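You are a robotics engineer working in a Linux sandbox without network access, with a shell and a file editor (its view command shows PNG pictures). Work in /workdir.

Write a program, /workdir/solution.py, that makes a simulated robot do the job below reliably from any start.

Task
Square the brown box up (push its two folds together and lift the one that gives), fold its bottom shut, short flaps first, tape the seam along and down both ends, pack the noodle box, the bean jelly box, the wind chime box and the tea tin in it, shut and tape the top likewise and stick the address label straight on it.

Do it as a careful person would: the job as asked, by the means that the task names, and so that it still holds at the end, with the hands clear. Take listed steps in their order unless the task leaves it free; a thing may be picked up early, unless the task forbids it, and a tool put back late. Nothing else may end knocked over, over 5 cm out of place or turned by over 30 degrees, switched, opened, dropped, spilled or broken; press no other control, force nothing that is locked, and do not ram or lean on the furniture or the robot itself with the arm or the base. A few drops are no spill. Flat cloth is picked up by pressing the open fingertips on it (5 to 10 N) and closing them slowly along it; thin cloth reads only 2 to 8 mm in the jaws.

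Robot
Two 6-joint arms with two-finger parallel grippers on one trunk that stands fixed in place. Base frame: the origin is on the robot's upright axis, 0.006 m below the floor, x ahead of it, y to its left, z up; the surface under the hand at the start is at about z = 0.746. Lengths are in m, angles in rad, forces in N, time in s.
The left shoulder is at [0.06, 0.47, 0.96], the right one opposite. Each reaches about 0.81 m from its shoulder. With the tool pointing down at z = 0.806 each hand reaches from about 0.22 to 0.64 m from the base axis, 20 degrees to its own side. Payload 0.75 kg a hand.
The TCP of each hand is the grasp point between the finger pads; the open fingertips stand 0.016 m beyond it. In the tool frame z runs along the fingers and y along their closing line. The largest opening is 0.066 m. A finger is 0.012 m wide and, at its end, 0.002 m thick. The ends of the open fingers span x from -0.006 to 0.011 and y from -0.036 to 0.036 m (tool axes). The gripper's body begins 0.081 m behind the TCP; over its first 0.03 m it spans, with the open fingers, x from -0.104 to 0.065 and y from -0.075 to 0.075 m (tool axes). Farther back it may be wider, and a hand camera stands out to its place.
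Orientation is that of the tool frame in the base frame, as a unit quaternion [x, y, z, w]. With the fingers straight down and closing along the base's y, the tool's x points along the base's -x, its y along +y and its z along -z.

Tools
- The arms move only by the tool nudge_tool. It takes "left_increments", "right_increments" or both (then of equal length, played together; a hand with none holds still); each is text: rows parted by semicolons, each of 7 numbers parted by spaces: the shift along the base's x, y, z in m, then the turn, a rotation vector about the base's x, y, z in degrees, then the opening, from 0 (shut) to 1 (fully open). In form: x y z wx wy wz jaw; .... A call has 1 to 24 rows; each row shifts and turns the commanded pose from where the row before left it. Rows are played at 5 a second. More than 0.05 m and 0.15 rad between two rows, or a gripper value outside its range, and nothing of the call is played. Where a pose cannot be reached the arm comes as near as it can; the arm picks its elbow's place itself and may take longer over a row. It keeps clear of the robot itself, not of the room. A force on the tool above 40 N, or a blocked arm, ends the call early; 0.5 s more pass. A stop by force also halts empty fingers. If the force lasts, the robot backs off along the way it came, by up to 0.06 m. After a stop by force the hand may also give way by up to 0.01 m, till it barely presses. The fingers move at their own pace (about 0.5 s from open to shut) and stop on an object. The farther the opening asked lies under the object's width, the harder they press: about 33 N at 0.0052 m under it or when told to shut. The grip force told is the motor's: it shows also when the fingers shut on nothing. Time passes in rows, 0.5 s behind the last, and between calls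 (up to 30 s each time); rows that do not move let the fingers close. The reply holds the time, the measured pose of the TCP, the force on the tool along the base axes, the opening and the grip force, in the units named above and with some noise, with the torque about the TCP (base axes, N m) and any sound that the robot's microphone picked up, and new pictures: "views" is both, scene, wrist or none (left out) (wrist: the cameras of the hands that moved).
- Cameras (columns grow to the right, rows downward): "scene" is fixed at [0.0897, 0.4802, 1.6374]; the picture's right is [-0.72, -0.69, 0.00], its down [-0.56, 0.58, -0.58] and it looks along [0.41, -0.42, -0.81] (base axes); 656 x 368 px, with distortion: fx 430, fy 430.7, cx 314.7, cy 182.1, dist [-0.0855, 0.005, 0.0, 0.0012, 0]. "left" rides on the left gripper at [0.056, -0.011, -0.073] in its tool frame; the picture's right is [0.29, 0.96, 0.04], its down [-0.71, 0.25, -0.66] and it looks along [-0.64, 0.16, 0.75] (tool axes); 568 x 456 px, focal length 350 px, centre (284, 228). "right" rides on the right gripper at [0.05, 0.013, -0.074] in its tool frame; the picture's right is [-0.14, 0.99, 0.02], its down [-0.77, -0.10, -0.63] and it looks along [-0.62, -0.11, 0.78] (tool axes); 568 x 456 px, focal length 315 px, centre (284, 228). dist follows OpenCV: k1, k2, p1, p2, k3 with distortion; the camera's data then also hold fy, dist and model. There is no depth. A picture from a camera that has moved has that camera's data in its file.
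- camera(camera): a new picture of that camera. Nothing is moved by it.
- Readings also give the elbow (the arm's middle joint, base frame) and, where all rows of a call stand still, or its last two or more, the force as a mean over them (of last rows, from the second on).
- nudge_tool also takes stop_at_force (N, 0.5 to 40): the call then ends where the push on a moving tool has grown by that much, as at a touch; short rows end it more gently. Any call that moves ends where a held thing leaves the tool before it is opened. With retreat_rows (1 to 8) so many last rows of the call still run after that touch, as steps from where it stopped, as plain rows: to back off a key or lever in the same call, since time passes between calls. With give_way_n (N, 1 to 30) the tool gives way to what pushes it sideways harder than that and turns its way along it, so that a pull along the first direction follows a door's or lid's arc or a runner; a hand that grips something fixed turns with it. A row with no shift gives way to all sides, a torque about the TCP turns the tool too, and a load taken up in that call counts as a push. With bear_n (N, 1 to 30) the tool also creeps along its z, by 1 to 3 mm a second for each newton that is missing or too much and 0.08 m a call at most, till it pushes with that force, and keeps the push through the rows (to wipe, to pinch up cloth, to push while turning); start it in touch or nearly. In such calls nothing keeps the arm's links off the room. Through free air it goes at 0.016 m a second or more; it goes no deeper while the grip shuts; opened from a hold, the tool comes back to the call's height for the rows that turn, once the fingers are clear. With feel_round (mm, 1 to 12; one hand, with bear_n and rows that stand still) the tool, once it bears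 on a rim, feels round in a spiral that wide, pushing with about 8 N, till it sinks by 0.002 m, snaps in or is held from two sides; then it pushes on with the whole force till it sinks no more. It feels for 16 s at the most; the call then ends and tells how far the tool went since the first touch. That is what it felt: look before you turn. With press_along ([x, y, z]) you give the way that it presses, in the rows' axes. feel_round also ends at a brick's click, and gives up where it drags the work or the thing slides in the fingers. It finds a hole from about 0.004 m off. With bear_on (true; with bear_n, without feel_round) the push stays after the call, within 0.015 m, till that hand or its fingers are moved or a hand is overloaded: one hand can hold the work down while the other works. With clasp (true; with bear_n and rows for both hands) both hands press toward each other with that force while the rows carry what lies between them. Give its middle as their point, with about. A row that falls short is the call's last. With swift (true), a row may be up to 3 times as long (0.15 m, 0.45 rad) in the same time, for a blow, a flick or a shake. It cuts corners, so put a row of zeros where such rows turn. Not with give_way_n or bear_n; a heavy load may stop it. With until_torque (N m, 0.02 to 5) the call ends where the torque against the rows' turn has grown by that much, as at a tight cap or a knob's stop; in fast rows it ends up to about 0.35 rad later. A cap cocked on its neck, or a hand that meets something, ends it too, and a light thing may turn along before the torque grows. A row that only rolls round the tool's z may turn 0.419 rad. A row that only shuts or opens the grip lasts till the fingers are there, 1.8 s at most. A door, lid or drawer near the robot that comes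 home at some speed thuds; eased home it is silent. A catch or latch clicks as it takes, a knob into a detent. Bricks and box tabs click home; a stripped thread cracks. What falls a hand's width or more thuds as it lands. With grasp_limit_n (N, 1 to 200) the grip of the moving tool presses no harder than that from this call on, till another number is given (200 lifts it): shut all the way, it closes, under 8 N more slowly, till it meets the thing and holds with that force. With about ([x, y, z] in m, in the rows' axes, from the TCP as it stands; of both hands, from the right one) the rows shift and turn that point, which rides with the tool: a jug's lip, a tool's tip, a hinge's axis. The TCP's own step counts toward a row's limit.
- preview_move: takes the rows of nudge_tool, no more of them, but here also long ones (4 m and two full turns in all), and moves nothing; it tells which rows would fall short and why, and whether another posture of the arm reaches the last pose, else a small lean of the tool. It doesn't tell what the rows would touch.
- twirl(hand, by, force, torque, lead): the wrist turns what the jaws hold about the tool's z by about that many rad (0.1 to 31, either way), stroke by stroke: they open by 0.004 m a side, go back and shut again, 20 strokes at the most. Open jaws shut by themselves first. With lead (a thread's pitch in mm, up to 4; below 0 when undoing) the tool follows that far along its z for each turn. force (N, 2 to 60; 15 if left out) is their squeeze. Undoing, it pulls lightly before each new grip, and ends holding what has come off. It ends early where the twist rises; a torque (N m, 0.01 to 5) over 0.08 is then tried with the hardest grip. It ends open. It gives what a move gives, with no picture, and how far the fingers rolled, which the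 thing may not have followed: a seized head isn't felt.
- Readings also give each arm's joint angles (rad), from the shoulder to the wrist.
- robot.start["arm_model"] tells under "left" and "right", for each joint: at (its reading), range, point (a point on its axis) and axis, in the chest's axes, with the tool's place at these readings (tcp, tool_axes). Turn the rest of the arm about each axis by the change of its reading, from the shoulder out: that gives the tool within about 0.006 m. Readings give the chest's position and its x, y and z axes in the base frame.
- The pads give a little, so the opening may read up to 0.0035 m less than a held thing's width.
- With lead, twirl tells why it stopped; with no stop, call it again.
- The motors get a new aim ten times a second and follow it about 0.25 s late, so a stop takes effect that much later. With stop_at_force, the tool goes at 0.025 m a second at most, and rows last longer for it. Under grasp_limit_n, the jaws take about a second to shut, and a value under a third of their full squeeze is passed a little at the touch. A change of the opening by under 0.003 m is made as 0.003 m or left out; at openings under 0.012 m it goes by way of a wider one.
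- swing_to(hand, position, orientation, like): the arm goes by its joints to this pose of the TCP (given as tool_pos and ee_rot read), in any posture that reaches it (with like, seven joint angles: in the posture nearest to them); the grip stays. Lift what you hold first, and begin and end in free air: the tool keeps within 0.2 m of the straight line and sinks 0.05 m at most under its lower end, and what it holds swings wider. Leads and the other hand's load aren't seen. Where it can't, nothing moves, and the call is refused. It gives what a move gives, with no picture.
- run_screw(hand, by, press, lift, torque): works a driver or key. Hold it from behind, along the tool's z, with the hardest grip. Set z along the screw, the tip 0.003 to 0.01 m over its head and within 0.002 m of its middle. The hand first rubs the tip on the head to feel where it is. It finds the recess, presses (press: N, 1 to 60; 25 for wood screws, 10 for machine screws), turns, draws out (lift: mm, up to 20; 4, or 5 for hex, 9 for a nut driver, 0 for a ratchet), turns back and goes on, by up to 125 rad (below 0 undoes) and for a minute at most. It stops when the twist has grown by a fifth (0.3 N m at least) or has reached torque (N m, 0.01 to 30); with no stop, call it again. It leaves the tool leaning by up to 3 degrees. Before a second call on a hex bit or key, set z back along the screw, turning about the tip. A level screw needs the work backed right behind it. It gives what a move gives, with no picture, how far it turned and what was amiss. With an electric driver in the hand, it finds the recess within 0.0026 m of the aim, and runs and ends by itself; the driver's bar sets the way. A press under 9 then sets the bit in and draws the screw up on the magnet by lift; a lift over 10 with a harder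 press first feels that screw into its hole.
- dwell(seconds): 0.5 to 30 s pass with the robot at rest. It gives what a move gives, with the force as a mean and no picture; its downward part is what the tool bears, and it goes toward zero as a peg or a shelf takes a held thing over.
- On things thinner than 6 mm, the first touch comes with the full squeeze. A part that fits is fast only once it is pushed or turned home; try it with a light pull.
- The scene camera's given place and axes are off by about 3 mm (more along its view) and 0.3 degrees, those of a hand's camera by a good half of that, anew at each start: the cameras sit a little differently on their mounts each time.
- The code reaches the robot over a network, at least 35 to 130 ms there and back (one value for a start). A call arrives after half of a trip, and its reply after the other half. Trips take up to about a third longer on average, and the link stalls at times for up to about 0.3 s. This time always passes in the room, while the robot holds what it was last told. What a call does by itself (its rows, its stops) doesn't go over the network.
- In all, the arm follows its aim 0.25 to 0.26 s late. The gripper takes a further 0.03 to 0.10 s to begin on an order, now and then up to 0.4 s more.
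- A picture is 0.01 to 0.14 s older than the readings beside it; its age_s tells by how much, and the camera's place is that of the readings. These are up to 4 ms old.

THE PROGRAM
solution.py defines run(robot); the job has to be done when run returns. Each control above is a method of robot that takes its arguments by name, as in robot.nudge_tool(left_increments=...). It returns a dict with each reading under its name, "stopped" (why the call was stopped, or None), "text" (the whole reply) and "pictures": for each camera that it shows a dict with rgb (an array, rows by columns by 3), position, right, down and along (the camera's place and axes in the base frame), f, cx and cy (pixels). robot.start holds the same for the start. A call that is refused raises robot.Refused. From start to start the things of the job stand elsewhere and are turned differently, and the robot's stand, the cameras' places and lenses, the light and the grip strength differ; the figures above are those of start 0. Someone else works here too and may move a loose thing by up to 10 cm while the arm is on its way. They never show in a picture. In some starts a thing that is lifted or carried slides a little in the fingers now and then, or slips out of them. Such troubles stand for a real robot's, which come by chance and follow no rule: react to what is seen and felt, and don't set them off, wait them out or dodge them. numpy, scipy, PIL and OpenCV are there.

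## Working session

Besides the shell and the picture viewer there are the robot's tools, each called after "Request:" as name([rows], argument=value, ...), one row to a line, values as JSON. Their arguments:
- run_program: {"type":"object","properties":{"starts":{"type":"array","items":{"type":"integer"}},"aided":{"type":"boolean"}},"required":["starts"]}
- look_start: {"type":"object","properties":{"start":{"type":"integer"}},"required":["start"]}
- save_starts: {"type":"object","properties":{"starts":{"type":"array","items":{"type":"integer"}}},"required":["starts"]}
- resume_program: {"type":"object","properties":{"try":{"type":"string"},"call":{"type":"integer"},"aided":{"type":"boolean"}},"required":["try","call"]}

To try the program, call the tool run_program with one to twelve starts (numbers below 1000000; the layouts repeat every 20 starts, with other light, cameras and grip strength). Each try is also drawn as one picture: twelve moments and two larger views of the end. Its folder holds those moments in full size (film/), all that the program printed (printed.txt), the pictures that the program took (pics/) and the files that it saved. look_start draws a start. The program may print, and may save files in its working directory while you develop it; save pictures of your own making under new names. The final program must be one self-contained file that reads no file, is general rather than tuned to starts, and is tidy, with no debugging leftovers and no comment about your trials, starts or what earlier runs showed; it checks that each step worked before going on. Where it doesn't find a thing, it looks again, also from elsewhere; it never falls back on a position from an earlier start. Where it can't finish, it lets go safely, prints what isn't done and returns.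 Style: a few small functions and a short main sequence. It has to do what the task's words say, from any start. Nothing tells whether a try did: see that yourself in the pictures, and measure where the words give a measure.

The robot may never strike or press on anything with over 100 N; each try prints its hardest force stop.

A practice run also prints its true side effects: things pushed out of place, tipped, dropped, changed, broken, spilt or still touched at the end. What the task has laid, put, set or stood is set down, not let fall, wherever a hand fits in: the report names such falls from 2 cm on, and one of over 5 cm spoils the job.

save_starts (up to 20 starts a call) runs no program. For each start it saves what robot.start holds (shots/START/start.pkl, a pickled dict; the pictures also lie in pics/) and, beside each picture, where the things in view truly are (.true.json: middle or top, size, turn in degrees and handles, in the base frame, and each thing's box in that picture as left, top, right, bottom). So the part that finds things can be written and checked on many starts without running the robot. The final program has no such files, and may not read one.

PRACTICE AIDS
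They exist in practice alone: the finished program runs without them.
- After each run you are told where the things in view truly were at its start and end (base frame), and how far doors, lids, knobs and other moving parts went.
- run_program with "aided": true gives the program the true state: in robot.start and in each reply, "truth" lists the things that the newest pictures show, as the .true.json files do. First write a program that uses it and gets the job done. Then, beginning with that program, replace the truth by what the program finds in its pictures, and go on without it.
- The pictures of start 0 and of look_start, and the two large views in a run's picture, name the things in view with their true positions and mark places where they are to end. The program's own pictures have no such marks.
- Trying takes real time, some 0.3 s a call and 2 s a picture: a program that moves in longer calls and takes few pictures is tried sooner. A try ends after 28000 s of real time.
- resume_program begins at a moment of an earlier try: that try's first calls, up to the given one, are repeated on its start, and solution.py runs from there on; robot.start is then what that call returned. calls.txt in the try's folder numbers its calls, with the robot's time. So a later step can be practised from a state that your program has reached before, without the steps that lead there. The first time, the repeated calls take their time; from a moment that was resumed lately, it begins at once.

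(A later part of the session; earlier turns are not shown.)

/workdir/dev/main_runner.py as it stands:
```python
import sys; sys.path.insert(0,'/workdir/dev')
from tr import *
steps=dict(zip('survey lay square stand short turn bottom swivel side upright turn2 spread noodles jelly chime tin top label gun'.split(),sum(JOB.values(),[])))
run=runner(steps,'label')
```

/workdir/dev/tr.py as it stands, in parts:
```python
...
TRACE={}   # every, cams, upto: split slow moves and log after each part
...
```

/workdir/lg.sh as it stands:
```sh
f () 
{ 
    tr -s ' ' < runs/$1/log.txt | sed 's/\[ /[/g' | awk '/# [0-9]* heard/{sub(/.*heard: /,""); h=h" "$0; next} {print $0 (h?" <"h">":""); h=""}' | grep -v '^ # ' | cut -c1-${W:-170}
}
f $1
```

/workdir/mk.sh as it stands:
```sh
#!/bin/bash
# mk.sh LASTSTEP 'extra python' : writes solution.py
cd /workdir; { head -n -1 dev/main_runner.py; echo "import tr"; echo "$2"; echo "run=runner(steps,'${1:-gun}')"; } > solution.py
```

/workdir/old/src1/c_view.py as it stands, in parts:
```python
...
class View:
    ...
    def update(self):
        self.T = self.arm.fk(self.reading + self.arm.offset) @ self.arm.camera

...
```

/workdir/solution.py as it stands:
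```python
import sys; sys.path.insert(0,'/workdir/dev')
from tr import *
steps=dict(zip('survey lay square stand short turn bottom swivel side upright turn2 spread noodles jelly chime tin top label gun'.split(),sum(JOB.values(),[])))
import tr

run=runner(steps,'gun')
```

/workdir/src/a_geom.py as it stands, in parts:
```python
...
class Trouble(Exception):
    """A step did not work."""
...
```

View /workdir/tmp/a.png

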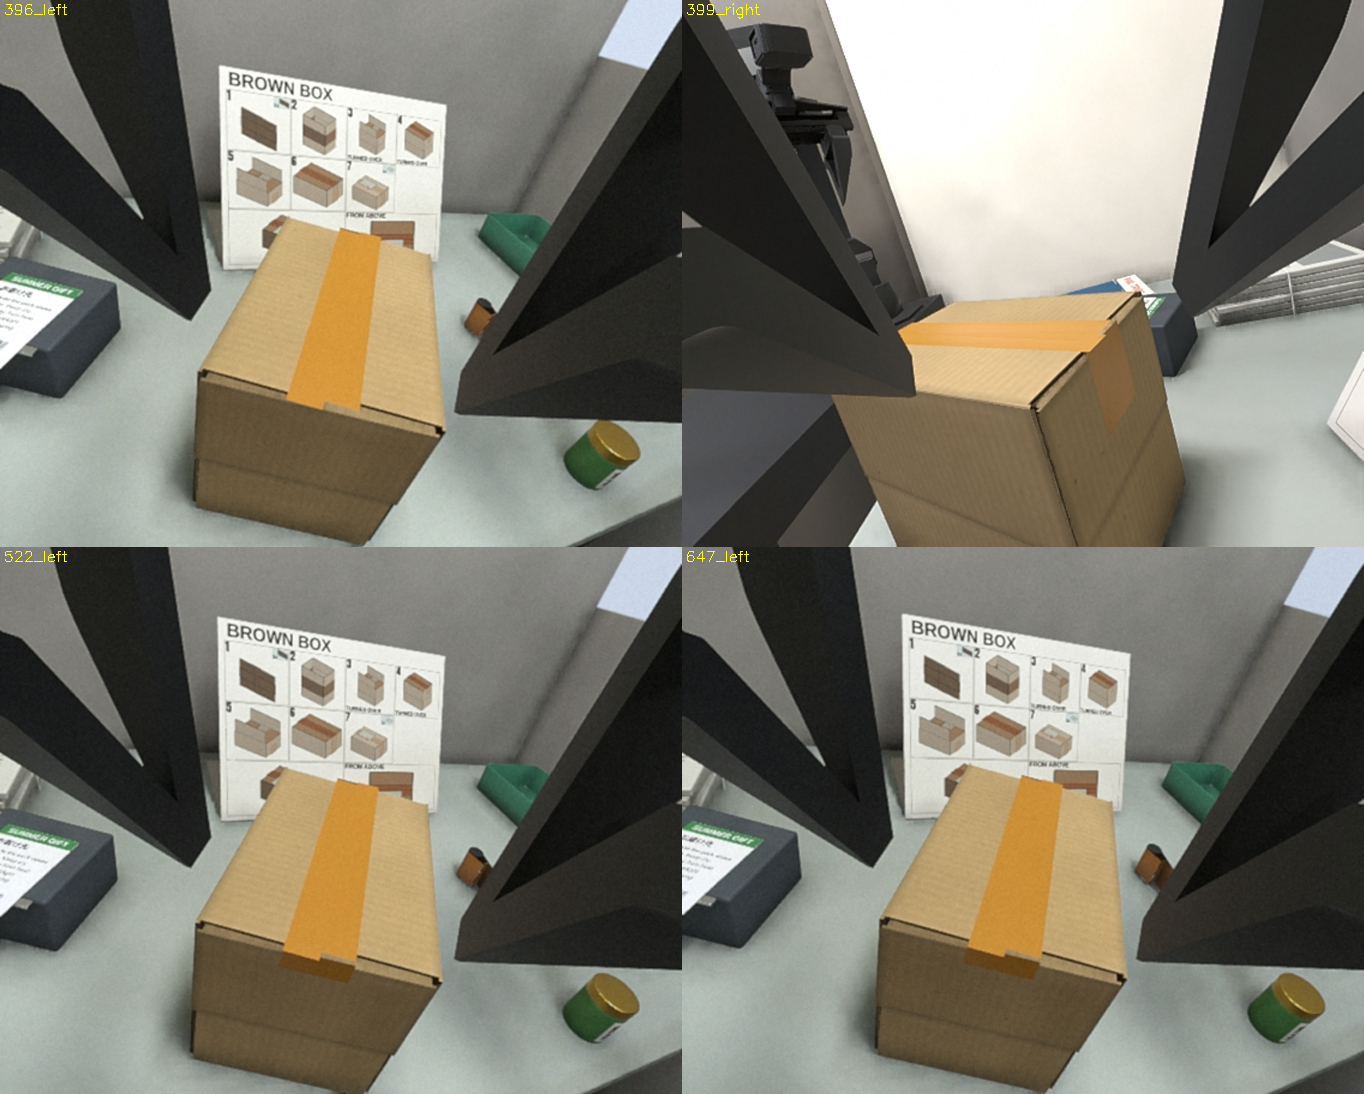

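```bash
cd /workdir && cat dev/tp.py; python3 dev/tp.py 159_start25 shut1 -0.05 2>&1 | head -60
```

```text
"""roller and left tip in the box frame during taping: tp.py RUN [shut1|shut2] [n]"""
import sys; sys.path.insert(0,'/workdir/dev')
from tr import *
run=sys.argv[1]; name=sys.argv[2]
L=[l.split() for l in open('/workdir/ckpt/index.txt') if l.split()[:2]==[name,run]][0]
b=unpickle('/workdir/ckpt/%s.pkl'%L[3])[0]; n0=int(L[2])
R=np.loadtxt(f'/workdir/runs/{run}/readings.txt'); H=inv(grasp(hold_on(Thing(GUN,BASE,GUN.size),180),0))
for r in R[(R[:,0]>n0+20)&(R[:,0]<n0+60)]:
    b.left.reading=np.delete(r[2:9],2); b.right.reading=np.delete(r[15:22],2); p=(inv(b.box.T)@b.right.at@H@ROLLER.T)[:3,3]-(0,0,TOP)
    if abs(p[1])<.03 and p[0]<float(sys.argv[3]) and p[2]<.03: print(int(r[0]),(p*1e3).round(),'F',(r[22:25]@b.box.T[:3,:3]).round(),'tq %.2f'%(r[25:28]@b.right.at[:3,2]),'L',tipof(b.left,b.box.T),(r[9:12]@b.box.T[:3,:3]).round())
326 [-63.  -8.  19.] F [2. 6. 3.] tq -0.28 L [-8 67 58] [ 9.  0. 17.]
327 [-115.   -5.   16.] F [  6. -11.   3.] tq -0.50 L [-8 67 58] [ 9. -0. 17.]
328 [-143.   -7.  -17.] F [ 4. -3.  1.] tq 0.28 L [-8 67 58] [ 9. -0. 17.]
329 [-122.   -4.  -35.] F [-5.  1.  3.] tq 0.65 L [-8 67 58] [ 7. -0. 18.]
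330 [-164.   -6.   -1.] F [ -1.   2. -14.] tq 0.14 L [-8 67 58] [ 8.  0. 18.]
```

```bash
cd /workdir && cat src/b_arm.py
```

```text
# ---------------------------------------------------------------- arms

UPPER_ARM, FOREARM, HAND, CRANK = 0.3059, 0.300, 0.200, 0.1965
JOINT_LOW = vec(-1.0, -1.78, 0.06, -3.0, -1.8, -3.0)
JOINT_HIGH = vec(2.0, 1.19, 3.05, 3.0, 2.15, 3.0)
FRICTION = vec(0.0026, 0.009, 0.007, 0.002, 0.004, 0.003)  # how far a joint trails its command
LOAD_FRICTION = vec(0, 0.44, 0, 0, 0, 0)  # and how much more, as a share of its sag
STIFFNESS = vec(110, 230, 700, 85, 140, 16)  # N m / rad
LEVER = vec(0.5, 0.5, 0.4, 0.2, 0.22, 0.12)  # about how far a joint moves the hand, m / rad
PARKED = vec(-0.1, -0.4, 1.8, 0, 1.6, 0)
OPEN = 0.066
TIP = shift(0.003, 0, 0.016)  # midway between the fingertips, in the tool frame

Plan = namedtuple("Plan", "cost q way opening choice")


def tip_at(T, p, z, y):
    """The tool pose with the fingertips at p, the fingers along z and closing along y, all in the frame T."""
    return T @ pointing(p, z, y) @ inv(TIP)


def finger_parts(opening):
    """The corners of the two fingers in the tool frame."""
    sections = [((-0.002, 0.008), (0.0, 0.002), 0.016), ((-0.03, 0.03), (0.005, 0.031), -0.054),
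                ((-0.03, 0.03), (0.0, 0.031), -0.072)]
    return [np.array([(xs[i], side * (opening / 2 + ys[j]), z) for i in (0, 1) for j in (0, 1) for xs, ys, z in ends])
            for side in (-1, 1) for ends in zip(sections, sections[1:])]


PALM = [span(BASE, low, high).corners for low, high in (
    ((-0.02, -0.075, -0.096), (0.02, 0.075, -0.072)), ((-0.035, -0.04, -0.2), (0.035, 0.04, -0.096)),
    ((0.02, -0.03, -0.11), (0.068, 0.03, -0.067)), ((-0.117, -0.027, -0.145), (-0.035, 0.027, -0.092)))]


@lru_cache(maxsize=None)
def hand_skin(opening):
    return np.vstack([skin(part, 0.011) for part in finger_parts(opening)] + [skin(part, 0.016) for part in PALM])


class Arm:
    """Kinematics and state of one arm. Joint angles are the true ones unless named otherwise."""

    def __init__(self, name, start):
        self.name = name
        self.sign = -1.0 if name == "left" else 1.0
        self.shoulder = np.add(start["chest position"], start["arm_model"][name]["point"][1])
        tool = pose(start[name + "_tool_pos"], Rotation.from_quat(start[name + "_ee_rot"]).as_matrix())
        self.camera = inv(tool) @ camera_pose(start["pictures"][name])
        self.mount_error = BASE
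        self.offset = np.zeros(6)  # true joint angles less their readings
        self.opening, self.busy = OPEN, False  # it is busy while it holds the box down
        self.carry()
        self.read(start)
        self.lose_track()

    def read(self, reply):
        self.reading = np.delete(reply[self.name + "_joint angles"], 2)
        self.width, self.squeeze = reply[self.name + "_gripper_width"], reply[self.name + "_grasp_force"]

    def lose_track(self):
        """Guess the commanded pose from the readings, till the next swing sets it anew."""
        self.lost = True
        self.trim = np.zeros(6)  # lasting difference between reading and command
        self.lead = np.zeros(6)  # how far the command runs ahead to overcome friction
        self.wanted = self.reading
        self.command = self.step_to(self.q)

    def carry(self, thing=None):
        """Note what the hand holds, given in the tool frame."""
        self.held, self.cargo, self.weight = (thing, thing.blocks(), thing.kind.weight) if thing else (None, [], 0.0)
        self.cargo_skin = [block.skin for block in self.cargo]

    @property
    def q(self):
        return self.reading + self.offset

    @property
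    def goal(self):
        return self.wanted + self.offset

    @property
    def at(self):
        """Where the tool is."""
        return self.fk(self.q)

    @property
    def aim(self):
        """Where the tool was last sent."""
        return self.fk(self.goal)

    def links(self, q):
        """Elbow, wrist and tool pose."""
        base = rot(Z * self.sign * q[0])
        elbow = self.shoulder + base @ vec(np.sin(q[1] + CRANK), 0, np.cos(q[1] + CRANK)) * UPPER_ARM
        fore = base @ rot(Y * (q[1] + q[2]))
        wrist = elbow + fore[:, 2] * FOREARM
        R = fore @ rot(Z * self.sign * q[3]) @ rot(Y * q[4]) @ rot(Z * self.sign * q[5])
        return elbow, wrist, pose(wrist + R[:, 2] * HAND, R)

    def fk(self, q):
        return self.links(q)[2]

    def postures(self, T):
        """All joint angles that put the tool at T."""
        w = T[:3, 3] - T[:3, 2] * HAND - self.shoulder
        d = norm(w)
        if not 0.19 < d < UPPER_ARM + FOREARM - 0.006:
            return []
        yaw, lean = np.arctan2(w[1], w[0]), np.arctan2(np.hypot(w[0], w[1]), w[2])
        upper = lean - np.arccos((UPPER_ARM ** 2 + d * d - FOREARM ** 2) / (2 * UPPER_ARM * d)) - CRANK
        fore = lean + np.arccos((FOREARM ** 2 + d * d - UPPER_ARM ** 2) / (2 * FOREARM * d))
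        M = (rot(Z * yaw) @ rot(Y * fore)).T @ T[:3, :3]
        both = [vec(self.sign * yaw, upper, fore - upper, self.sign * np.arctan2(k * M[1, 2], k * M[0, 2]),
                    k * np.arccos(np.clip(M[2, 2], -1, 1)), self.sign * np.arctan2(k * M[2, 1], -k * M[2, 0]))
                for k in (1, -1)]
        return [q for q in both if np.all((JOINT_LOW < q - self.offset) & (q - self.offset < JOINT_HIGH))]

    def ik(self, T, near):
        found = self.postures(T)
        if not found:
            raise Trouble(f"the {self.name} hand cannot reach {T[:3, 3].round(3)}")
        return min(found, key=lambda q: np.abs(q - near).sum())

    def strain(self, q):
        """How awkward a posture is: stretched, near a straight wrist, near a stop or with the elbow out. 1 is the most to use."""
        stretch = norm(self.links(q)[1] - self.shoulder) + 0.009 * self.weight
        to_stop = np.minimum(q - self.offset - JOINT_LOW, JOINT_HIGH - q + self.offset).min()
        elbow_out = -np.sin(q[1]) * np.sin(q[0]) * (self.sign < 0)
        return max((stretch - 0.5) / 0.075, (0.45 - abs(q[4] - self.offset[4])) / 0.25, (0.3 - to_stop) / 0.27, elbow_out / 0.2,
                   -q[1] / 0.7, 0)

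    def give(self, q, force, point):
        """How far the joints give under a force at a point of the tool frame."""
        elbow, wrist, T = self.links(q)
        across = rot(Z * self.sign * q[0]) @ Y
        axes = [Z * self.sign, across, across, unit(wrist - elbow) * self.sign,
                T[:3, :3] @ rot(-Z * self.sign * q[5]) @ Y, T[:3, 2] * self.sign]
        levers = apply(T, point) - [self.shoulder, self.shoulder, elbow, wrist, wrist, wrist]
        return np.sum(np.cross(levers, force) * axes, axis=1) / STIFFNESS

    def pressing(self, T, force, point=TIP[:3, 3]):
        """The pose to aim at so that the tool, held up at T, presses with that force, or as hard as the force limit allows."""
        outward = abs(force @ unit(T[:3, 3] - self.shoulder))  # this way the joints' friction counts toward the limit
        force = force / max((norm(force) + 0.7 * outward) / 33, 1)
        return next((self.fk(q + self.give(q, force, point)) for q in self.postures(T)), T)

    def sag(self, q):
        """How far the joints give under the weight of the arm and its cargo."""
        elbow, wrist, T = self.links(q)
        out = rot(Z * self.sign * q[0]) @ X
        hand, fore = T[:3, 3] - wrist, unit(wrist - elbow)
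        pitch_axis = T[:3, :3] @ rot(-Z * self.sign * q[5]) @ Y
        a, b, c = (elbow - self.shoulder) @ out, (wrist - elbow) @ out, hand @ out
        own = vec(0, 0.065 * a + 0.012 * b + 0.016 * c + 0.0065, 0.008 * (b + c) + 0.0036,
                  -0.04 * self.sign * np.cross(fore, hand)[2], -0.017 * np.cross(pitch_axis, hand)[2], 0)
        return own + (self.give(q, -self.weight * Z, self.cargo[0].T[:3, 3]) if self.weight else 0)

    def step_to(self, q):
        """Make q the goal and return the command that brings the arm there."""
        sag = self.sag(q)
        friction = FRICTION + LOAD_FRICTION * sag
        self.lead = np.clip(self.lead + 4 * (q - self.goal), -friction, friction)
        self.wanted = q - self.offset
        return self.fk(self.wanted + self.lead - sag - self.trim)

    def hand_points(self, T, opening):
        """Points on the hand and its cargo."""
        return apply(T, np.vstack([hand_skin(round(opening, 3))] + self.cargo_skin))

    def limbs(self, q):
        """Upper arm and forearm as blocks."""
        elbow, wrist, _ = self.links(q)
        across = rot(Z * self.sign * q[0]) @ Y
        return [Block(pointing((a + b) / 2, b - a, across), vec(thick, 0.09, 0.35))
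                for a, b, thick in ((self.shoulder, elbow, 0.13), (elbow, wrist, 0.07))]

    def blocks(self, q):
        """The whole arm as an obstacle."""
        T = self.fk(q)
        hand = [span(T, part.min(0), part.max(0)) for part in finger_parts(self.opening) + PALM]
        return hand + self.limbs(q) + [block.moved(T) for block in self.cargo]

    def choose(self, way_of, blocks, touched=(), breaks=(), **ranges):
        """The best of the ways way_of(**choice), for all choices from the ranges; early values are preferred.

        A way is a list of tool poses, with free travel at its breaks; one of the ranges is the opening. Only the ends of the fingers may come
        near the touched blocks. A cost over 1 tells that the way is too tight or too far off.
        """
        best = Plan(np.inf, None, [self.aim], self.opening, None)
        for ranks in sorted(itertools.product(*(range(len(values)) for values in ranges.values())), key=sum):
            if 0.02 * sum(ranks) > best.cost:
                break
            choice = {name: values[k] for (name, values), k in zip(ranges.items(), ranks)}
            way, points = way_of(**choice), hand_skin(round(choice["opening"], 3))
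            parts = np.split(np.array(way), breaks)
            efforts = [self.effort(part) for part in parts]
            cost, q = max(effort for effort, _ in efforts) + 0.02 * sum(ranks), efforts[0][1]
            tight = 0.0
            for T in itertools.chain.from_iterable(map(densely, parts)):
                if cost + tight >= best.cost:
                    break
                room = min(clearance(self.hand_points(T, choice["opening"]), blocks),
                           clearance(apply(T, points[points[:, 2] < -0.03]), touched))
                tight = max(tight, max(1.2 - room / 0.012, 0) ** 2)
            if cost + tight < best.cost:
                best = Plan(cost + tight, q, way, choice["opening"], choice)
        return best

    def follow(self, way, q):
        """The postures along a way that is begun in the posture q."""
        return list(itertools.accumulate(way[1:], lambda near, T: self.ik(T, near), initial=q))

    def effort(self, way):
        """How hard it is on the arm to follow a way, and the posture to begin it in."""
        options = [(np.inf, None)]
        for q in self.postures(way[0]):
            try:
                path = self.follow(way, q)
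            except Trouble:
                continue
            flips = any(np.abs(b - a)[3:].max() > 1.2 + 1.5 * apart(A, B)[1]
                        for a, b, A, B in zip(path, path[1:], way, way[1:]))
            if not flips:
                options.append((0.7 * max(map(self.strain, path)) ** 3 + 0.08 * norm((q - self.goal) * LEVER), q))
        return min(options, key=lambda option: option[0])

    def exits(self, q):
        """Postures by which the hand may get from q out into free air."""
        T = self.fk(q)
        out = unit((T[:3, 3] - self.shoulder) * (1, 1, 0))
        steps = [up * (Z - out * up) + aside * np.cross(Z, out) - back * T[:3, 2]
                 for back, aside, up in itertools.product((0, 0.05), (0, 0.05, -0.05), (0, 0.06, 0.14, 0.24))]
        near = [self.ik(shift(step) @ T, q) for step in steps[1:] if self.postures(shift(step) @ T)]
        high = [vec(pan, *lift, *q[3:]) for pan in (q[0], 0.15, 0.5) for lift in ((-0.1, 1.6), (-0.1, 1.2))]
        return [k for k in near + high if self.strain(k) <= max(1, self.strain(q))]

    def route(self, q, blocks, tight=False):
        """The shortest chain of joint moves from the present goal to q that keeps clear of the blocks.

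        Near its ends it may come as near to each block as it is there, and a tight route as near to all as to the nearest.
        """
        def room(k):
            forearm = self.limbs(k)[1].corners
            gaps = np.minimum(clearances(self.hand_points(self.fk(k), max(self.opening, self.width)), blocks),
                              clearances(np.vstack(np.linspace(forearm[::2], forearm[1::2], 8)), blocks) + 0.01)
            return gaps.min(initial=1) if tight else gaps

        def free(k):
            first, last = (gaps - 0.003 + 0.06 * norm((k - end) * LEVER) for end, gaps in ends)
            return np.all(room(k) > np.minimum(first, last).clip(max=0.02))

        @lru_cache(maxsize=None)
        def barred(a, b):
            between = np.linspace(nodes[a], nodes[b], int(lengths[a, b] / 0.014) + 2)
            return not all(map(free, np.random.default_rng(0).permutation(between)))

        ends = [(k, room(k)) for k in (self.goal, q)]
        nodes = np.array([self.goal, q, *filter(free, self.exits(self.goal) + self.exits(q))])
        lengths = np.linalg.norm((nodes - nodes[:, None]) * LEVER, axis=2) + 0.01
        while (onward := dijkstra(lengths, indices=1, return_predecessors=True)[1])[0] >= 0:
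            chain = [0]
            while chain[-1] != 1 and not barred(chain[-1], onward[chain[-1]]):
                chain.append(onward[chain[-1]])
            if chain[-1] == 1:
                return nodes[chain]
            lengths[onward[chain[-1]], chain[-1]] = np.inf
        if tight:
            raise Trouble(f"there is no clear way for the {self.name} arm")
        return self.route(q, blocks, tight=True)


def row_text(A, B, opening):
    return " ".join(f"{v:.6f}" for v in (*(B - A)[:3, 3], *np.degrees(rotvec(B @ inv(A))), min(opening / OPEN, 1)))


class Motion:
    """Moves both arms."""

    def __init__(self, robot):
        self.robot, self.heard = robot, []
        self.left, self.right = self.arms = Arm("left", robot.start), Arm("right", robot.start)

    def other(self, arm):
        return self.right if arm is self.left else self.left

    def call(self, control, arms=(), **arguments):
        """Use one of the robot's controls, which moves the given arms."""
        try:
            reply = getattr(self.robot, control)(**arguments)
        except self.robot.Refused as refusal:
            raise Trouble(f"the robot refused a move: {refusal}")
        for arm in self.arms:
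            arm.read(reply)
        self.heard += re.findall(r"\w+", "".join(re.findall(r"heard:(.*)", reply["text"])))
        if reply["stopped"] or "out of reach" in reply["text"] and "grasp_limit_n" not in arguments:
            for arm in arms:
                arm.lose_track()
            kind = Missed if "left the tool" in reply["text"] else OutOfReach if "out of reach" in reply["text"] else Blocked
            raise kind(f"a move was cut short: {reply['stopped'] or 'out of reach'}")
        return reply

    def wait(self, seconds):
        self.call("dwell", seconds=seconds)

    def swing(self, arm, q):
        """Go to q through free air; this also makes the commanded pose known."""
        arm.command, arm.lost = arm.step_to(q), False
        self.call("swing_to", [arm], hand=arm.name, position=arm.command[:3, 3].tolist(),
                  orientation=Rotation.from_matrix(arm.command[:3, :3]).as_quat().tolist(),
                  like=np.insert(q - arm.offset, 2, 0).tolist())

    def play(self, paths, **options):
        """Follow joint paths, one for each arm that moves; the shorter path waits at its end."""
        rows = {arm: [] for arm in paths}
        for arm, path in paths.items():
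            if arm.lost:
                self.swing(arm, path[0])
        for k in range(max(map(len, paths.values()))):
            targets = {arm: arm.step_to(path[min(k, len(path) - 1)]) for arm, path in paths.items()}
            parts = max(int(max(apart(arm.command, T) / (0.048, 0.145))) + 1 for arm, T in targets.items())
            for arm, T in targets.items():
                way = [blend(arm.command, T, part / parts) for part in range(parts + 1)]
                rows[arm] += [row_text(A, B, arm.opening) for A, B in zip(way, way[1:])]
                arm.command = T
        count = len(next(iter(rows.values())))
        for chunk in np.array_split(np.arange(count), (count + 23) // 24):
            texts = {arm.name + "_increments": ";".join(rows[arm][k] for k in chunk) for arm in paths}
            self.call("nudge_tool", paths, **texts, **options)

    def move(self, ways, speed=0.1):
        """Go along straight lines through the given poses, the arms keeping in step."""
        paths = {arm: [arm.goal] for arm in ways}
        for targets in zip(*ways.values()):
            legs = {arm: (arm.fk(paths[arm][-1]), T) for arm, T in zip(ways, targets)}
            parts = max(int(max(apart(*leg) / (speed / 5, min(speed * 1.4, 0.13)))) + 1 for leg in legs.values())
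            for (arm, leg), k in itertools.product(legs.items(), range(parts)):
                paths[arm].append(arm.ik(blend(*leg, (k + 1) / parts), paths[arm][-1]))
                if np.abs(paths[arm][-1] - paths[arm][-2]).max() > 0.7:
                    raise Trouble(f"the {arm.name} wrist would flip")
        self.play({arm: path[1:] for arm, path in paths.items()})

    def go(self, arm, *way, speed=0.1):
        self.move({arm: way}, speed)

    def travel(self, arm, q, blocks):
        """Go to the posture q by a clear route."""
        blocks = blocks + self.other(arm).blocks(self.other(arm).q)
        arm.trim = arm.trim / 2
        for last_try in (False, False, True):
            chain = arm.route(q, blocks)
            pace = np.maximum(LEVER / (0.025 if arm.cargo else 0.045), 1 / 0.16)
            path = [k for a, b in zip(chain, chain[1:]) for k in np.linspace(a, b, int(norm((b - a) * pace)) + 2)][1:]
            try:
                return self.play({arm: path})
            except Blocked:
                reached = np.argmin([norm((k - arm.q) * LEVER) for k in path])
                self.swing(arm, path[max(reached - 2, 0)])
                raise
            except OutOfReach:
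                if last_try:
                    raise

    def settle(self, *arms):
        """In free air, take out what is left between goal and reading."""
        for _ in range(3):
            off = [arm for arm in arms if max(apart(arm.at, arm.aim) / (0.0025, 0.02)) > 1]
            if not off:
                return
            for arm in off:
                error = arm.q - arm.goal
                arm.trim = np.clip(arm.trim + 0.6 * error, -0.04, 0.04)
                arm.lead = arm.lead - 4 * error
            self.play({arm: [arm.goal] for arm in off})

    def grip(self, arms, opening, force=200):
        for arm in arms:
            arm.opening = opening
        self.play({arm: [arm.goal] * 2 for arm in arms}, grasp_limit_n=force)
```

```bash
cd /workdir && for r in 159_start24 159_start34 159_start36 159_start38; do for s in shut1 shut2; do grep -q "^$s $r" ckpt/index.txt && { echo "== $r $s"; python3 dev/tp.py $r $s -0.1 2>&1 | head -8; }; done; done; for r in 159_start24 159_start34 159_start36 159_start38; do W=130 ./lg.sh $r | grep '^ hold\|> \[0\|RETRY\|CKPT shut' | grep -v '.\{100\}\]$' | cut -c1-100; done
```

```text
== 159_start24 shut1
262 [-111.    1.    9.] F [  5. -14.   1.] tq -0.45 L [-8 66 59] [ 6. -1. 17.]
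263 [-138.    3.  -16.] F [-2.  2.  3.] tq 0.35 L [-8 66 59] [ 4.  0. 18.]
264 [-123.    2.  -38.] F [-8.  3.  4.] tq 0.70 L [-8 66 59] [ 6. -0. 18.]
265 [-161.    1.   -1.] F [ -1.  -1. -15.] tq 0.22 L [-8 66 59] [ 5. -0. 16.]
== 159_start24 shut2
618 [-112.   -2.    9.] F [  8. -12.   4.] tq -0.45 L [-9 66 57] [-3. -0. 17.]
619 [-136.   -1.  -13.] F [  9. -12.   3.] tq 0.16 L [-9 66 57] [-4.  1. 16.]
620 [-138.   -2.  -23.] F [ 10. -13.   3.] tq 0.26 L [-9 66 57] [-3.  1. 16.]
621 [-125.    3.  -38.] F [-9.  3.  3.] tq 0.88 L [-9 66 57] [-3. -0. 16.]
622 [-161.   -2.   -1.] F [  0.  -2. -15.] tq 0.22 L [-9 66 57] [-4.  0. 16.]
== 159_start34 shut1
280 [-118.  -10.   17.] F [  5. -14.   2.] tq -0.42 L [-8 64 57] [-1. -1. 16.]
== 159_start34 shut2
747 [-116.   -9.   12.] F [  6. -12.   5.] tq -0.52 L [-8 64 54] [-10.  -1.  16.]
748 [-143.   -9.  -16.] F [  8. -14.   2.] tq 0.26 L [-8 64 54] [-9. -2. 15.]
749 [-121.   -6.  -38.] F [-7.  4.  3.] tq 0.69 L [-8 64 54] [-9. -2. 15.]
750 [-165.   -9.    1.] F [ -0.  -1. -14.] tq 0.14 L [-8 64 54] [-9. -0. 16.]
== 159_start36 shut1
318 [-107.  -13.   10.] F [  5. -14.   4.] tq -0.56 L [-8 66 59] [ 5. -0. 17.]
319 [-111.  -13.   10.] F [  6. -14.   3.] tq -0.66 L [-8 66 59] [ 6.  0. 17.]
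320 [-133.  -13.  -21.] F [-1.  3.  2.] tq 0.28 L [-8 66 59] [ 5.  0. 17.]
321 [-117.  -12.  -42.] F [-8.  2.  4.] tq 0.64 L [-8 66 59] [ 6. -0. 18.]
322 [-158.  -15.   -3.] F [ -1.  -1. -14.] tq 0.18 L [-8 66 59] [ 6.  0. 17.]
== 159_start38 shut1
285 [-107.   -3.    8.] F [  6. -11.   2.] tq -0.45 L [-7 66 57] [-12.  -1.  15.]
286 [-115.   -2.    8.] F [  6. -12.   3.] tq -0.47 L [-7 66 57] [-12.  -1.  15.]
287 [-133.   -2.  -12.] F [-0. -1.  5.] tq 0.02 L [-6 66 58] [-12.  -0.  16.]
288 [-134.    0.  -13.] F [-1.  1.  7.] tq -0.26 L [-6 66 58] [-12.  -1.  16.]
289 [-135.    1.  -14.] F [-3.  2.  7.] tq -0.40 L [-6 66 58] [-12.  -1.  16.]
290 [-114.   -1.  -39.] F [-6.  1.  2.] tq 0.45 L [-6 66 58] [-11.  -1.  16.]
291 [-156.   -4.   -0.] F [ -2.  -1. -15.] tq 0.09 L [-6 66 58] [-10.  -1.  16.]
== 159_start38 shut2
615 [-110.   -1.    6.] F [  6. -10.   5.] tq -0.37 L [-6 67 56] [-6. -0. 18.]
616 [-134.   -0.  -15.] F [  8. -12.   3.] tq 0.16 L [-6 67 56] [-6. -1. 18.]
617 [-131.   11.  -13.] F [-16.   6.  12.] tq -0.08 L [-6 67 56] [-5. -1. 16.]
618 [-129.   16.  -20.] F [-8. -8. 16.] tq -0.61 L [-6 67 57] [-5.  0. 18.]
619 [-129.   16.  -20.] F [-9. -8. 17.] tq -0.62 L [-6 67 57] [-5.  1. 18.]
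620 [-121.    5.  -12.] F [-13.  12. -10.] tq 0.51 L [-6 67 57] [-6. -1. 17.]
CKPT shut1 159_start24 221 t=435
 hold [73, 45, 27] [-1.6 -0.5 -2.5 -0.3 0.5 0. ]
 hold [53, 28, 10] [-1.6 -0.2 -0.8 -0.2 0.3 -0.7]
 hold [50, 49, 15] [0.4 0.6 -1.1 0.1 -0.4 -1.7] < rip, rip>
 > [0.87 0.82 0.83 0.75 0.82 0.84 0.81 0.79]
 > [0.16 0.16 0.15 0.15 0.15 0.16 0.17 0.17]
CKPT shut2 159_start24 577 t=1116
 hold [76, 44, 28] [2.3 0.1 -3.6 -0.2 0.9 0.5]
 hold [49, 50, 17] [-0.1 0.6 -1. -0.4 -0.1 -0.6]
 hold [50, 50, 17] [1.8 0.1 -0.8 0.2 -0.6 -1.7] < rip, rip>
 > [0.57 0.53 0.49 0.51 0.51 0.47 0.43 0.4 ]
 > [0.16 0.15 0.14 0.15 0.14 0.15 0.16 0.14]
CKPT shut1 159_start34 221 t=427
 hold [57, 63, 34] [2.1 -0.1 0.1 0.2 -5.5 -1.2]
 hold [60, 62, 22] [4.7 0.1 2.1 -0.1 -1.8 -1.4]
 hold [51, 51, 16] [9.6 -0.8 2.5 -0. -2.8 -1.5] < rip, rip>
 > [0.17 0.17 0.19 0.2 0.19 0.18 0.18 0.18]
RETRY 309 Trouble('the tape does not lie all along the seam') seal_bottom:5>tape_seam:169
CKPT shut1 159_start34 364 t=688
 hold [58, 60, 29] [-2.1 0.1 0. -0. -4.1 -0.5]
 hold [61, 40, 23] [-0.3 0.5 1.9 -0. -0.6 -1. ]
 hold [57, 57, 18] [6. 0.5 2.6 0.1 -1.3 -1.4] < rip, rip>
 > [0.92 0.85 0.81 0.81 0.83 0.91 0.85 0.85]
 > [0.21 0.19 0.21 0.22 0.21 0.21 0.22 0.19]
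CKPT shut2 159_start34 705 t=1334
 hold [61, 31, 32] [-0.8 -0.4 1.3 -0.3 -1.6 -0.6]
 hold [55, 54, 24] [-0.8 0.3 1.9 -0.2 -1.4 -1. ]
 hold [57, 57, 15] [5.4 0.3 2. 0.1 -1.9 -1.5] < rip, rip>
 > [0.98 0.86 0.87 0.87 0.81 0.86 0.83 0.84]
 > [0.17 0.17 0.17 0.17 0.17 0.16 0.16 0.16]
CKPT shut1 159_start36 274 t=507
 hold [79, 84, 41] [-1. -0.5 -2.5 -0.2 -6.3 -0.5]
 hold [68, 38, 38] [-5.4 0.3 -1.2 -0.2 -5. -0.9]
 hold [64, 65, 40] [-2. -0.3 -1.2 -0.2 -5.5 -1.2] < rip, rip>
 > [0.68 0.65 0.63 0.6 0.62 0.61 0.6 0.59]
 > [0.16 0.14 0.13 0.14 0.15 0.14 0.15 0.13]
RETRY 589 Trouble('the tea tin is not to be found') again:82>pack:405>find:165
RETRY 680 Trouble('the tea tin is not to be found') again:82>pack:405>find:165
RETRY 771 Trouble('the tea tin is not to be found') again:82>pack:405>find:165
CKPT shut1 159_start38 241 t=501
 hold [73, 79, 45] [-0.5 -0. 0.6 0.1 -0.9 -0.6]
 hold [67, 64, 58] [-0.9 0.1 0.1 -0. -0.3 -0.7]
 hold [57, 60, 55] [1. 0.7 0.4 0.2 -1.2 -1.3] < rip, rip>
 > [0.68 0.7 0.67 0.66 0.66 0.67 0.67 0.64]
 > [0.16 0.14 0.14 0.14 0.13 0.15 0.17 0.17]
CKPT shut2 159_start38 572 t=1149
 hold [74, 71, 43] [-0.8 -0.4 -0.6 0.1 -0.8 -0.7]
 hold [70, 71, 20] [-0.2 0.3 -0.7 -0.1 0.2 -0.7]
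 hold [65, 62, 36] [0.3 0.3 -0.5 -0.4 -0.5 -1.5] < rip, rip>
RETRY 619 Trouble('the tape gun is stuck') seal_top:10>tape_seam:164>run_tape:141>roll:104 < rip, ri
CKPT shut2 159_start38 686 t=1361
 hold [73, 75, 76] [-1.9 0.6 0.1 0.2 -3.4 -0.6]
 hold [58, 60, 57] [1. 0.4 0.3 0. -0.1 -0.6]
 hold [57, 57, 37] [2.6 0.8 0.4 0.2 -0.2 -1.4] < rip, rip>
 > [0.32 0.33 0.3 0.28 0.27 0.24 0.22 0.22]
 > [0.16 0.14 0.14 0.14 0.14 0.14 0.14 0.14]
```

```bash
cd /workdir; cat dev/x_tp.py; sed -n '/^def after_prepare/,/^def [a-z_]*(/p' dev/tr.py; sed -n '/^def show_tape/,/^def /p' dev/tr.py
```

```text
import tr
from tr import *
old=lab.run_tape
def rt(b):
    r=b.reach
    def reach(*a):
        r(*a); del b.reach; TRACE.update(every=1,upto=40,show=show_tape,cams=('scene','left'))
    b.reach=reach
    try: old(b)
    finally: TRACE.clear()
    if STOP: raise Trouble('done')
STOP=True
lab.run_tape=rt
def after_prepare(nth=1,**opts):
    old=lab.prepare; n=[0]
    def new(*a,**k):
        TRACE.clear(); r=old(*a,**k); n[0]+=1
        if n[0]>=nth: TRACE.update(opts)
        return r
    lab.prepare=new
@wrapm(Arm,'route')
def _(old,a,q,blocks,tight=False):
def show_tape(m,T,c,r):
    T=T@turn(X,180*(T[2,2]<0)); R=m.right; t=m.robot.truth['red tape gun']; H=R.at@inv(grasp(hold_on(Thing(GUN,BASE,GUN.size),180),0)); v=np.subtract(t['centre'],t['handles'][0])@H[:3,:3]
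    tw=np.degrees(np.arctan2(v[1],v[0]))-9.5; dr=np.degrees(v[2]/.095); G=pose(t['centre'],H[:3,:3])@turn(Y,-dr)@turn(Z,tw); P=apply(inv(T)@G,ROLLER.T[:3,3]-(0,0,.029))
    M=apply(inv(m.box.T)@R.at@R.held.T,ROLLER.T[:3,3]); sl=apply(inv(H),apply(G,GUN.hold(0)-(0,0,.029))+(m.box.T-T)[:3,3])-GUN.hold(0)
    I=lambda v:np.round(np.multiply(v,1e3)).astype(int)
    return f"rol {I(P-(0,0,TOP))} mod {I(M-P)} slid {I(sl)} tw {tw:.0f} dr {dr:.0f} tilt {t['tilt']} w {R.width*1e3:.1f} sq {R.squeeze:.0f} tq {np.dot(r['right_torque'],R.at[:3,2]):.2f} box {I((inv(m.box.T)@T)[:3,3])} {wrap(yaw_of(T)-yaw_of(m.box.T),180):.0f} up {T[2,:2].round(2)} L {tipof(m.left,m.box.T)}"
class Done(Exception): pass
def until_prepared(f):
```

```bash
cd /workdir && cat > dev/x_tf.py <<'E'
"""trace only the finishing part of run_tape"""
import tr
from tr import *
old,hold=lab.run_tape,lab.hold_beside_seam
SKIP=1; STOP=True
def hb(b):
    hold(b); go=b.go; n=[0]
    def counted(*a,**k):
        n[0]+=1
        if n[0]>SKIP: TRACE.update(every=1,upto=40,show=show_tape,cams=('scene','left'))
        go(*a,**k)
    b.go=counted
def rt(b):
    try: old(b)
    finally: TRACE.clear(); b.__dict__.pop('go',0)
    if STOP: raise Trouble('done')
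lab.run_tape,lab.hold_beside_seam=rt,hb
E
./mk.sh bottom 'tr.VERBOSE=True; tr.PERSIST=False; import x_tf'; sed -n '1,200p' dev/tr.py | cut -c1-260 | head -90
```

```text
"""Wraps the program's functions so that they log against the truth."""
import sys,time; sys.path.insert(0,'/workdir/dev')
import lab; from lab import *
TRUE={'noodle box':('noodle box',90,180),'bean jelly box':('bean jelly box',90,180),'wind chime box':('wind chime box',0,90),'tea tin':('tea tin',0,1e-3),'tape gun':('red tape gun',0,360),'address label':('address label',0,360)}
def wrapm(owner,name):
    def deco(f):
        old=getattr(owner,name); setattr(owner,name,lambda *a,**k:f(old,*a,**k))
    return deco
def off(b,t):
    n,dy,per=TRUE[t.kind.name]; tr=b.robot.truth.get(n)
    return f"{n.split()[-2]} {np.r_[(t.T[:2,3]-tr['centre'][:2])*1e3,wrap(yaw_of(t.T)-tr['yaw']-dy,per)].round().astype(int)}" if tr else n
def short(c): return ' '.join(f"{k[:4]}={v:.3g}" if np.isscalar(v) else '' for k,v in (c or {}).items())
LAST={}
lab.print=lambda *a,**k: print(*a,**k) if k else log('  >',*[np.round(x,4) if isinstance(x,(float,np.ndarray)) else x for x in a])
@wrapm(lab,'fit')
def _(old,views,blocks_of,guess,doubt,colour,hidden,*a,**k):
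    r=old(views,blocks_of,guess,doubt,colour,hidden,*a,**k); LAST.setdefault('fits',[]).append((r,views,blocks_of(r.values),hidden)); return r
def keep(b,tag):
    F=LAST.pop('fits',[])
    if F: r,views,blocks,hidden=max(F,key=lambda f:f[0].share); dump((r,[strip(v) for v in views],blocks,b),'fit_%03d_%s.pkl'%(b.robot.n,tag))
    return [int(f[0].share*100) for f in F]
def strip(v):
    w=View.__new__(View); w.__dict__={k:x for k,x in v.__dict__.items() if k not in('rgb','tint','lightness')}; return w
@wrapm(Bench,'locate')
def _(old,b,kind,views,near=None):
    LAST.pop('fits',0); t,s=old(b,kind,views,near); log('  locate',off(b,t),'%.2f'%s,'near' if near else '')
    if near or s<.6: keep(b,kind.name.split()[-2])
    return t,s
@wrapm(Bench,'calibrate')
def _(old,b,views):
    r=old(b,views); from data import true_flatbox
    if b.robot.truth: log('  cal',((r.values[:4]-true_flatbox(b.robot.truth))*(1e3,1e3,1e3,1)).round(1),'%.2f'%r.share)
    dump(([strip(v) for v in views],b,b.robot.truth),'scan.pkl'); keep(b,'cal'); return r
@wrapm(Bench,'find_box')
def _(old,b,*a,**k):
    LAST.pop('fits',0); before=b.box
    try: return old(b,*a,**k)
    finally:
        s=f"  box {keep(b,'box')} moved {((b.box.T-before.T)[:2,3]*1e3).round()} {wrap(yaw_of(b.box.T)-yaw_of(before.T)):.0f} c={b.box.corner:.0f} {b.box.upper.round().astype(int)}"
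        if b.robot.truth:
            T,c=true_box(b.robot); s+=f" err {((b.box.T-T)[:3,3]*1e3).round()} {wrap(yaw_of(b.box.T)-yaw_of(T),180):.1f} "+flaps_txt(b.robot.truth)
        log(s)
def flaps_txt(T):
    g=lambda n:'%.0f'%T[n]['now'] if n in T else '?'
    return 'c='+g('brown box left wall')+''.join(f" {e[0]}["+' '.join(g(f'brown box {w} {e} flap') for w in('right','back','left','front'))+']' for e in('bottom','top'))
@wrapm(Motion,'call')
def _(old,m,control,arms=(),**k):
    try: return old(m,control,arms,**k)
    except Trouble as e: log('  !',m.robot.n,str(e)[:150]); raise
PERSIST=True
def logged(step,b):
    try: step(b)
    except Trouble as e: log('RETRY',b.robot.n,repr(e)[:100],'>'.join(f'{x.name}:{x.lineno}' for x in traceback.extract_tb(e.__traceback__) if '/src/' in x.filename)); raise
@wrapm(lab,'tape_seam')
def _(old,b):
    save(b,'shut2' if b.box.lower.min()>45 else 'shut1'); old(b)
@wrapm(lab,'overbend')
def _(old,b,*a):
    save(b,'pushed'); return old(b,*a)
def runner(steps,last=None):
    @guard
    def run(robot):
        if robot.start['clock']<.01:
            spy=Spy(robot); spy.truth={t['name']:t for t in robot.start.get('truth',[])}; b=Bench(spy); todo=list(steps)
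        else:
            b,name=load(robot); name=dict(pushed='lay',long='shut1',see='bottom',flip='turn2').get(name,name)
            if name in('shut1','shut2'):
                lab.tape_seam(b); name='bottom' if name=='shut1' else 'top'; save(b,name)
                if name==last: return
            todo=list(steps)[list(steps).index(name)+1:]
        for name in todo:
            persist(b,partial(logged,steps[name])) if PERSIST else steps[name](b)
            save(b,name)
            if name=='gun': withdraw(b)
            if name==last: break
    return run
@wrapm(Bench,'reach')
def _(old,b,arm,plan):
    if plan.cost>float(os.environ.get('MIN',.7)) or VERBOSE and plan.cost and plan.way and len(plan.way)>1: log(f'  plan {arm.name} {plan.cost:.2f}',short(plan.choice),why(b,arm,plan))
    return old(b,arm,plan)
VERBOSE=False
def why(b,arm,plan):
    if plan.q is None or not plan.way or plan.cost<.3: return ''
    Q=list(itertools.accumulate(plan.way[1:], lambda near, T: arm.ik(T, near), initial=plan.q)); k=int(np.argmax([arm.strain(q) for q in Q]))
    G=[clearance(arm.hand_points(T,plan.opening),b.room()+[k for k in b.loose() if min(k.gaps(np.array([apply(W,TIP[:3,3]) for W in plan.way])))>0]) for T in plan.way]
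    C=[clearance(apply(T,(lambda p:p[p[:,2]<-.03])(hand_skin(round(plan.opening,3)))),b.carton()) for T in plan.way]
    return f"(card {min(C)*1e3:.0f}@{np.argmin(C)} strain {arm.strain(Q[k]):.2f}@{k}/{len(Q)} d={norm(arm.links(Q[k])[1]-arm.shoulder):.3f} q={Q[k].round(1)}; gap {min(G)*1e3:.0f}@{np.argmin(G)})"
@wrapm(Bench,'refine')
def _(old,b,thing,views,*a):
    if a: LAST.pop('fits',0)
```

Request:
resume_program(try="159_start25", call=284, aided=true)

```text
start 25: the program ran to its end; ended at 650 s after 82 calls; force stops 0; side effects: gift box back bottom is still touched; gift gun is still touched; picture: runs/160_start25/film.png
truly, at the start (base frame, m): brown box middle [0.371, -0.024, 0.744], turned -70.0 degrees; noodle box middle [0.458, 0.28, 0.758], turned 175.0 degrees; brown box inside top [0.329, -0.039, 0.826], turned -70.0 degrees; bean jelly box middle [0.356, 0.148, 0.757], turned -86.0 degrees; wind chime box middle [0.318, 0.316, 0.768], turned -117.0 degrees; tea tin middle [0.279, -0.338, 0.776], turned -95.0 degrees; address label middle [0.564, 0.249, 0.818], turned -120.0 degrees; brown box front bottom flap middle [0.285, -0.055, 0.744], turned to 0.0 degrees (shut 90.0, open 0.0); brown box left bottom flap middle [0.277, -0.021, 0.751], turned to 0.0 degrees (shut 90.0, open 0.0); brown box left wall middle [0.359, 0.009, 0.751], turned to 2.0 degrees (shut 90.0, open 0.0); brown box back bottom flap middle [0.34, -0.205, 0.754], turned to 0.0 degrees (shut 90.0, open 0.0); brown box back wall middle [0.426, -0.174, 0.754], turned to 178.0 degrees (shut 90.0, open 0.0); brown box right bottom flap middle [0.356, -0.237, 0.747], turned to -0.0 degrees (shut 90.0, open 0.0); brown box right wall middle [0.438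, -0.207, 0.747], turned to 2.0 degrees (shut 90.0, open 0.0); brown box front top flap middle [0.457, 0.007, 0.744], turned to 0.0 degrees (shut 90.0, open 0.0); brown box left top flap middle [0.441, 0.039, 0.751], turned to 0.0 degrees (shut 90.0, open 0.0)
truly, at the end (base frame, m): brown box middle [0.391, -0.1, 0.874], turned -32.0 degrees; noodle box middle [0.471, 0.353, 0.758], turned -77.0 degrees; brown box inside top [0.434, -0.031, 0.918], turned -32.0 degrees; bean jelly box middle [0.339, 0.453, 0.757], turned -4.0 degrees; wind chime box middle [0.318, 0.316, 0.768], turned -117.0 degrees; tea tin middle [0.279, -0.338, 0.776], turned -95.0 degrees; address label middle [0.564, 0.249, 0.818], turned -120.0 degrees; brown box back bottom flap middle [0.451, 0.008, 0.924], turned to 90.3 degrees (shut 90.0, open 0.0); brown box back wall middle [0.472, 0.042, 0.874], turned to 87.8 degrees (shut 90.0, open 0.0); red tape gun middle [0.256, 0.081, 1.136], turned -33.0 degrees; brown box left bottom flap middle [0.368, 0.013, 0.921], turned to 90.0 degrees (shut 90.0, open 0.0); brown box front bottom flap middle [0.413, -0.066, 0.924], turned to 90.2 degrees (shut 90.0, open 0.0); brown box right bottom flap middle [0.496, -0.071, 0.921], turned to 90.0 degrees (shut 90.0, open 0.0); brown box left wall middle [0.333, 0.033, 0.874], turned to 92.2 degrees (shut 90.0, open 0.0); brown box back top flap middle [0.472, 0.042, 0.783], turned to 0.6 degrees (shut 90.0, open 0.0); brown box right wall middle [0.531, -0.091, 0.874], turned to 92.2 degrees (shut 90.0, open 0.0)
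truly, parts that move: brown box front bottom flap turns from 90 (shut) to 0 (open) degrees: 0 at the start, -0.1 to 90.3 on the way, 90.2 at the end; brown box left bottom flap turns from 90 (shut) to 0 (open) degrees: 0 at the start, 0 to 147.6 on the way, 90 at the end; brown box left wall turns from 90 (shut) to 0 (open) degrees: 2 at the start, 2 to 135 on the way, 92.2 at the end; brown box back bottom flap turns from 90 (shut) to 0 (open) degrees: 0 at the start, -1.4 to 90.3 on the way, 90.3 at the end; brown box back wall turns from 90 (shut) to 0 (open) degrees: 178 at the start, 45 to 178 on the way, 87.8 at the end; brown box right bottom flap turns from 90 (shut) to 0 (open) degrees: -0 at the start, -0.1 to 147.5 on the way, 90 at the end; brown box right wall turns from 90 (shut) to 0 (open) degrees: 2 at the start, 2 to 135 on the way, 92.2 at the end; brown box front top flap turns from 90 (shut) to 0 (open) degrees: 0 at the start, 0 to 1.7 on the way, 0.3 at the end
```

```bash
cd /workdir; W=210 ./lg.sh 160_start25 | sed 's/ box \[.*up \[[^]]*\] L \[[^]]*\]//' | tail -48
```

```text
CKPT shut1 160_start25 285 t=536
 locate tape [0 -1 0] 0.67 near
 plan right 0.04 open=0.04 spin=180 
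 close tape [-2 -2 0] z0 [67] change [-1.9 -1.6]
 hold [46, 24, 22] [-1.3 -1.8 -1. 0.1 -0.6 0.2]
 plan right 0.13 open=0 lean=-3 
 hold [42, 43, 18] [-0.9 -0.2 -0.1 -0.1 -0.6 -0.2]
 hold [45, 46, 50] [6. -1.2 -1. 0. -2.6 -0.8] < rip, rip>
 > landed 0.0136 < rip>
 > hold [0.002 0.002 0.002] < rip rip>
 1/3 #330 rol [-109 1 10] mod [-6 2 0] slid [10 1 1] tw 1 dr -2 tilt 90 w 21.7 sq 22 tq 0.08 < rip, rip rip, rip, rip rip, rip>
 2/3 #334 rol [-123 2 10] mod [-6 1 0] slid [10 2 1] tw 1 dr -3 tilt 90 w 21.7 sq 22 tq 0.22
 3/3 #338 rol [-128 2 -10] mod [-7 3 0] slid [12 1 1] tw 1 dr -2 tilt 90 w 21.7 sq 22 tq -0.08
 1/1 #342 rol [-130 4 -12] mod [-5 3 0] slid [10 0 1] tw 1 dr -2 tilt 90 w 21.7 sq 22 tq -0.35 < rip>
 1/1 #346 rol [-130 3 -12] mod [-7 5 -3] slid [10 0 1] tw 2 dr -1 tilt 90 w 22.0 sq 22 tq -0.53
 1/2 #350 rol [-132 0 -34] mod [14 4 20] slid [11 -1 1] tw -8 dr -2 tilt 90 w 23.4 sq 22 tq 0.75 < rip>
 2/2 #354 rol [-130 -1 -64] mod [17 5 21] slid [11 -1 1] tw -9 dr -1 tilt 89 w 23.8 sq 22 tq 0.55
 1/3 #358 rol [-148 -3 -71] mod [20 5 19] slid [10 0 1] tw -9 dr -2 tilt 89 w 23.8 sq 22 tq 0.23
 2/3 #362 rol [-170 -3 -57] mod [21 5 16] slid [11 -1 1] tw -9 dr -1 tilt 89 w 23.8 sq 22 tq 0.26
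 3/3 #366 rol [-201 -3 57] mod [21 5 11] slid [12 2 0] tw -9 dr -2 tilt 89 w 23.8 sq 22 tq 0.12 < snap>
FAIL Trouble('done') tape_seam:164
```

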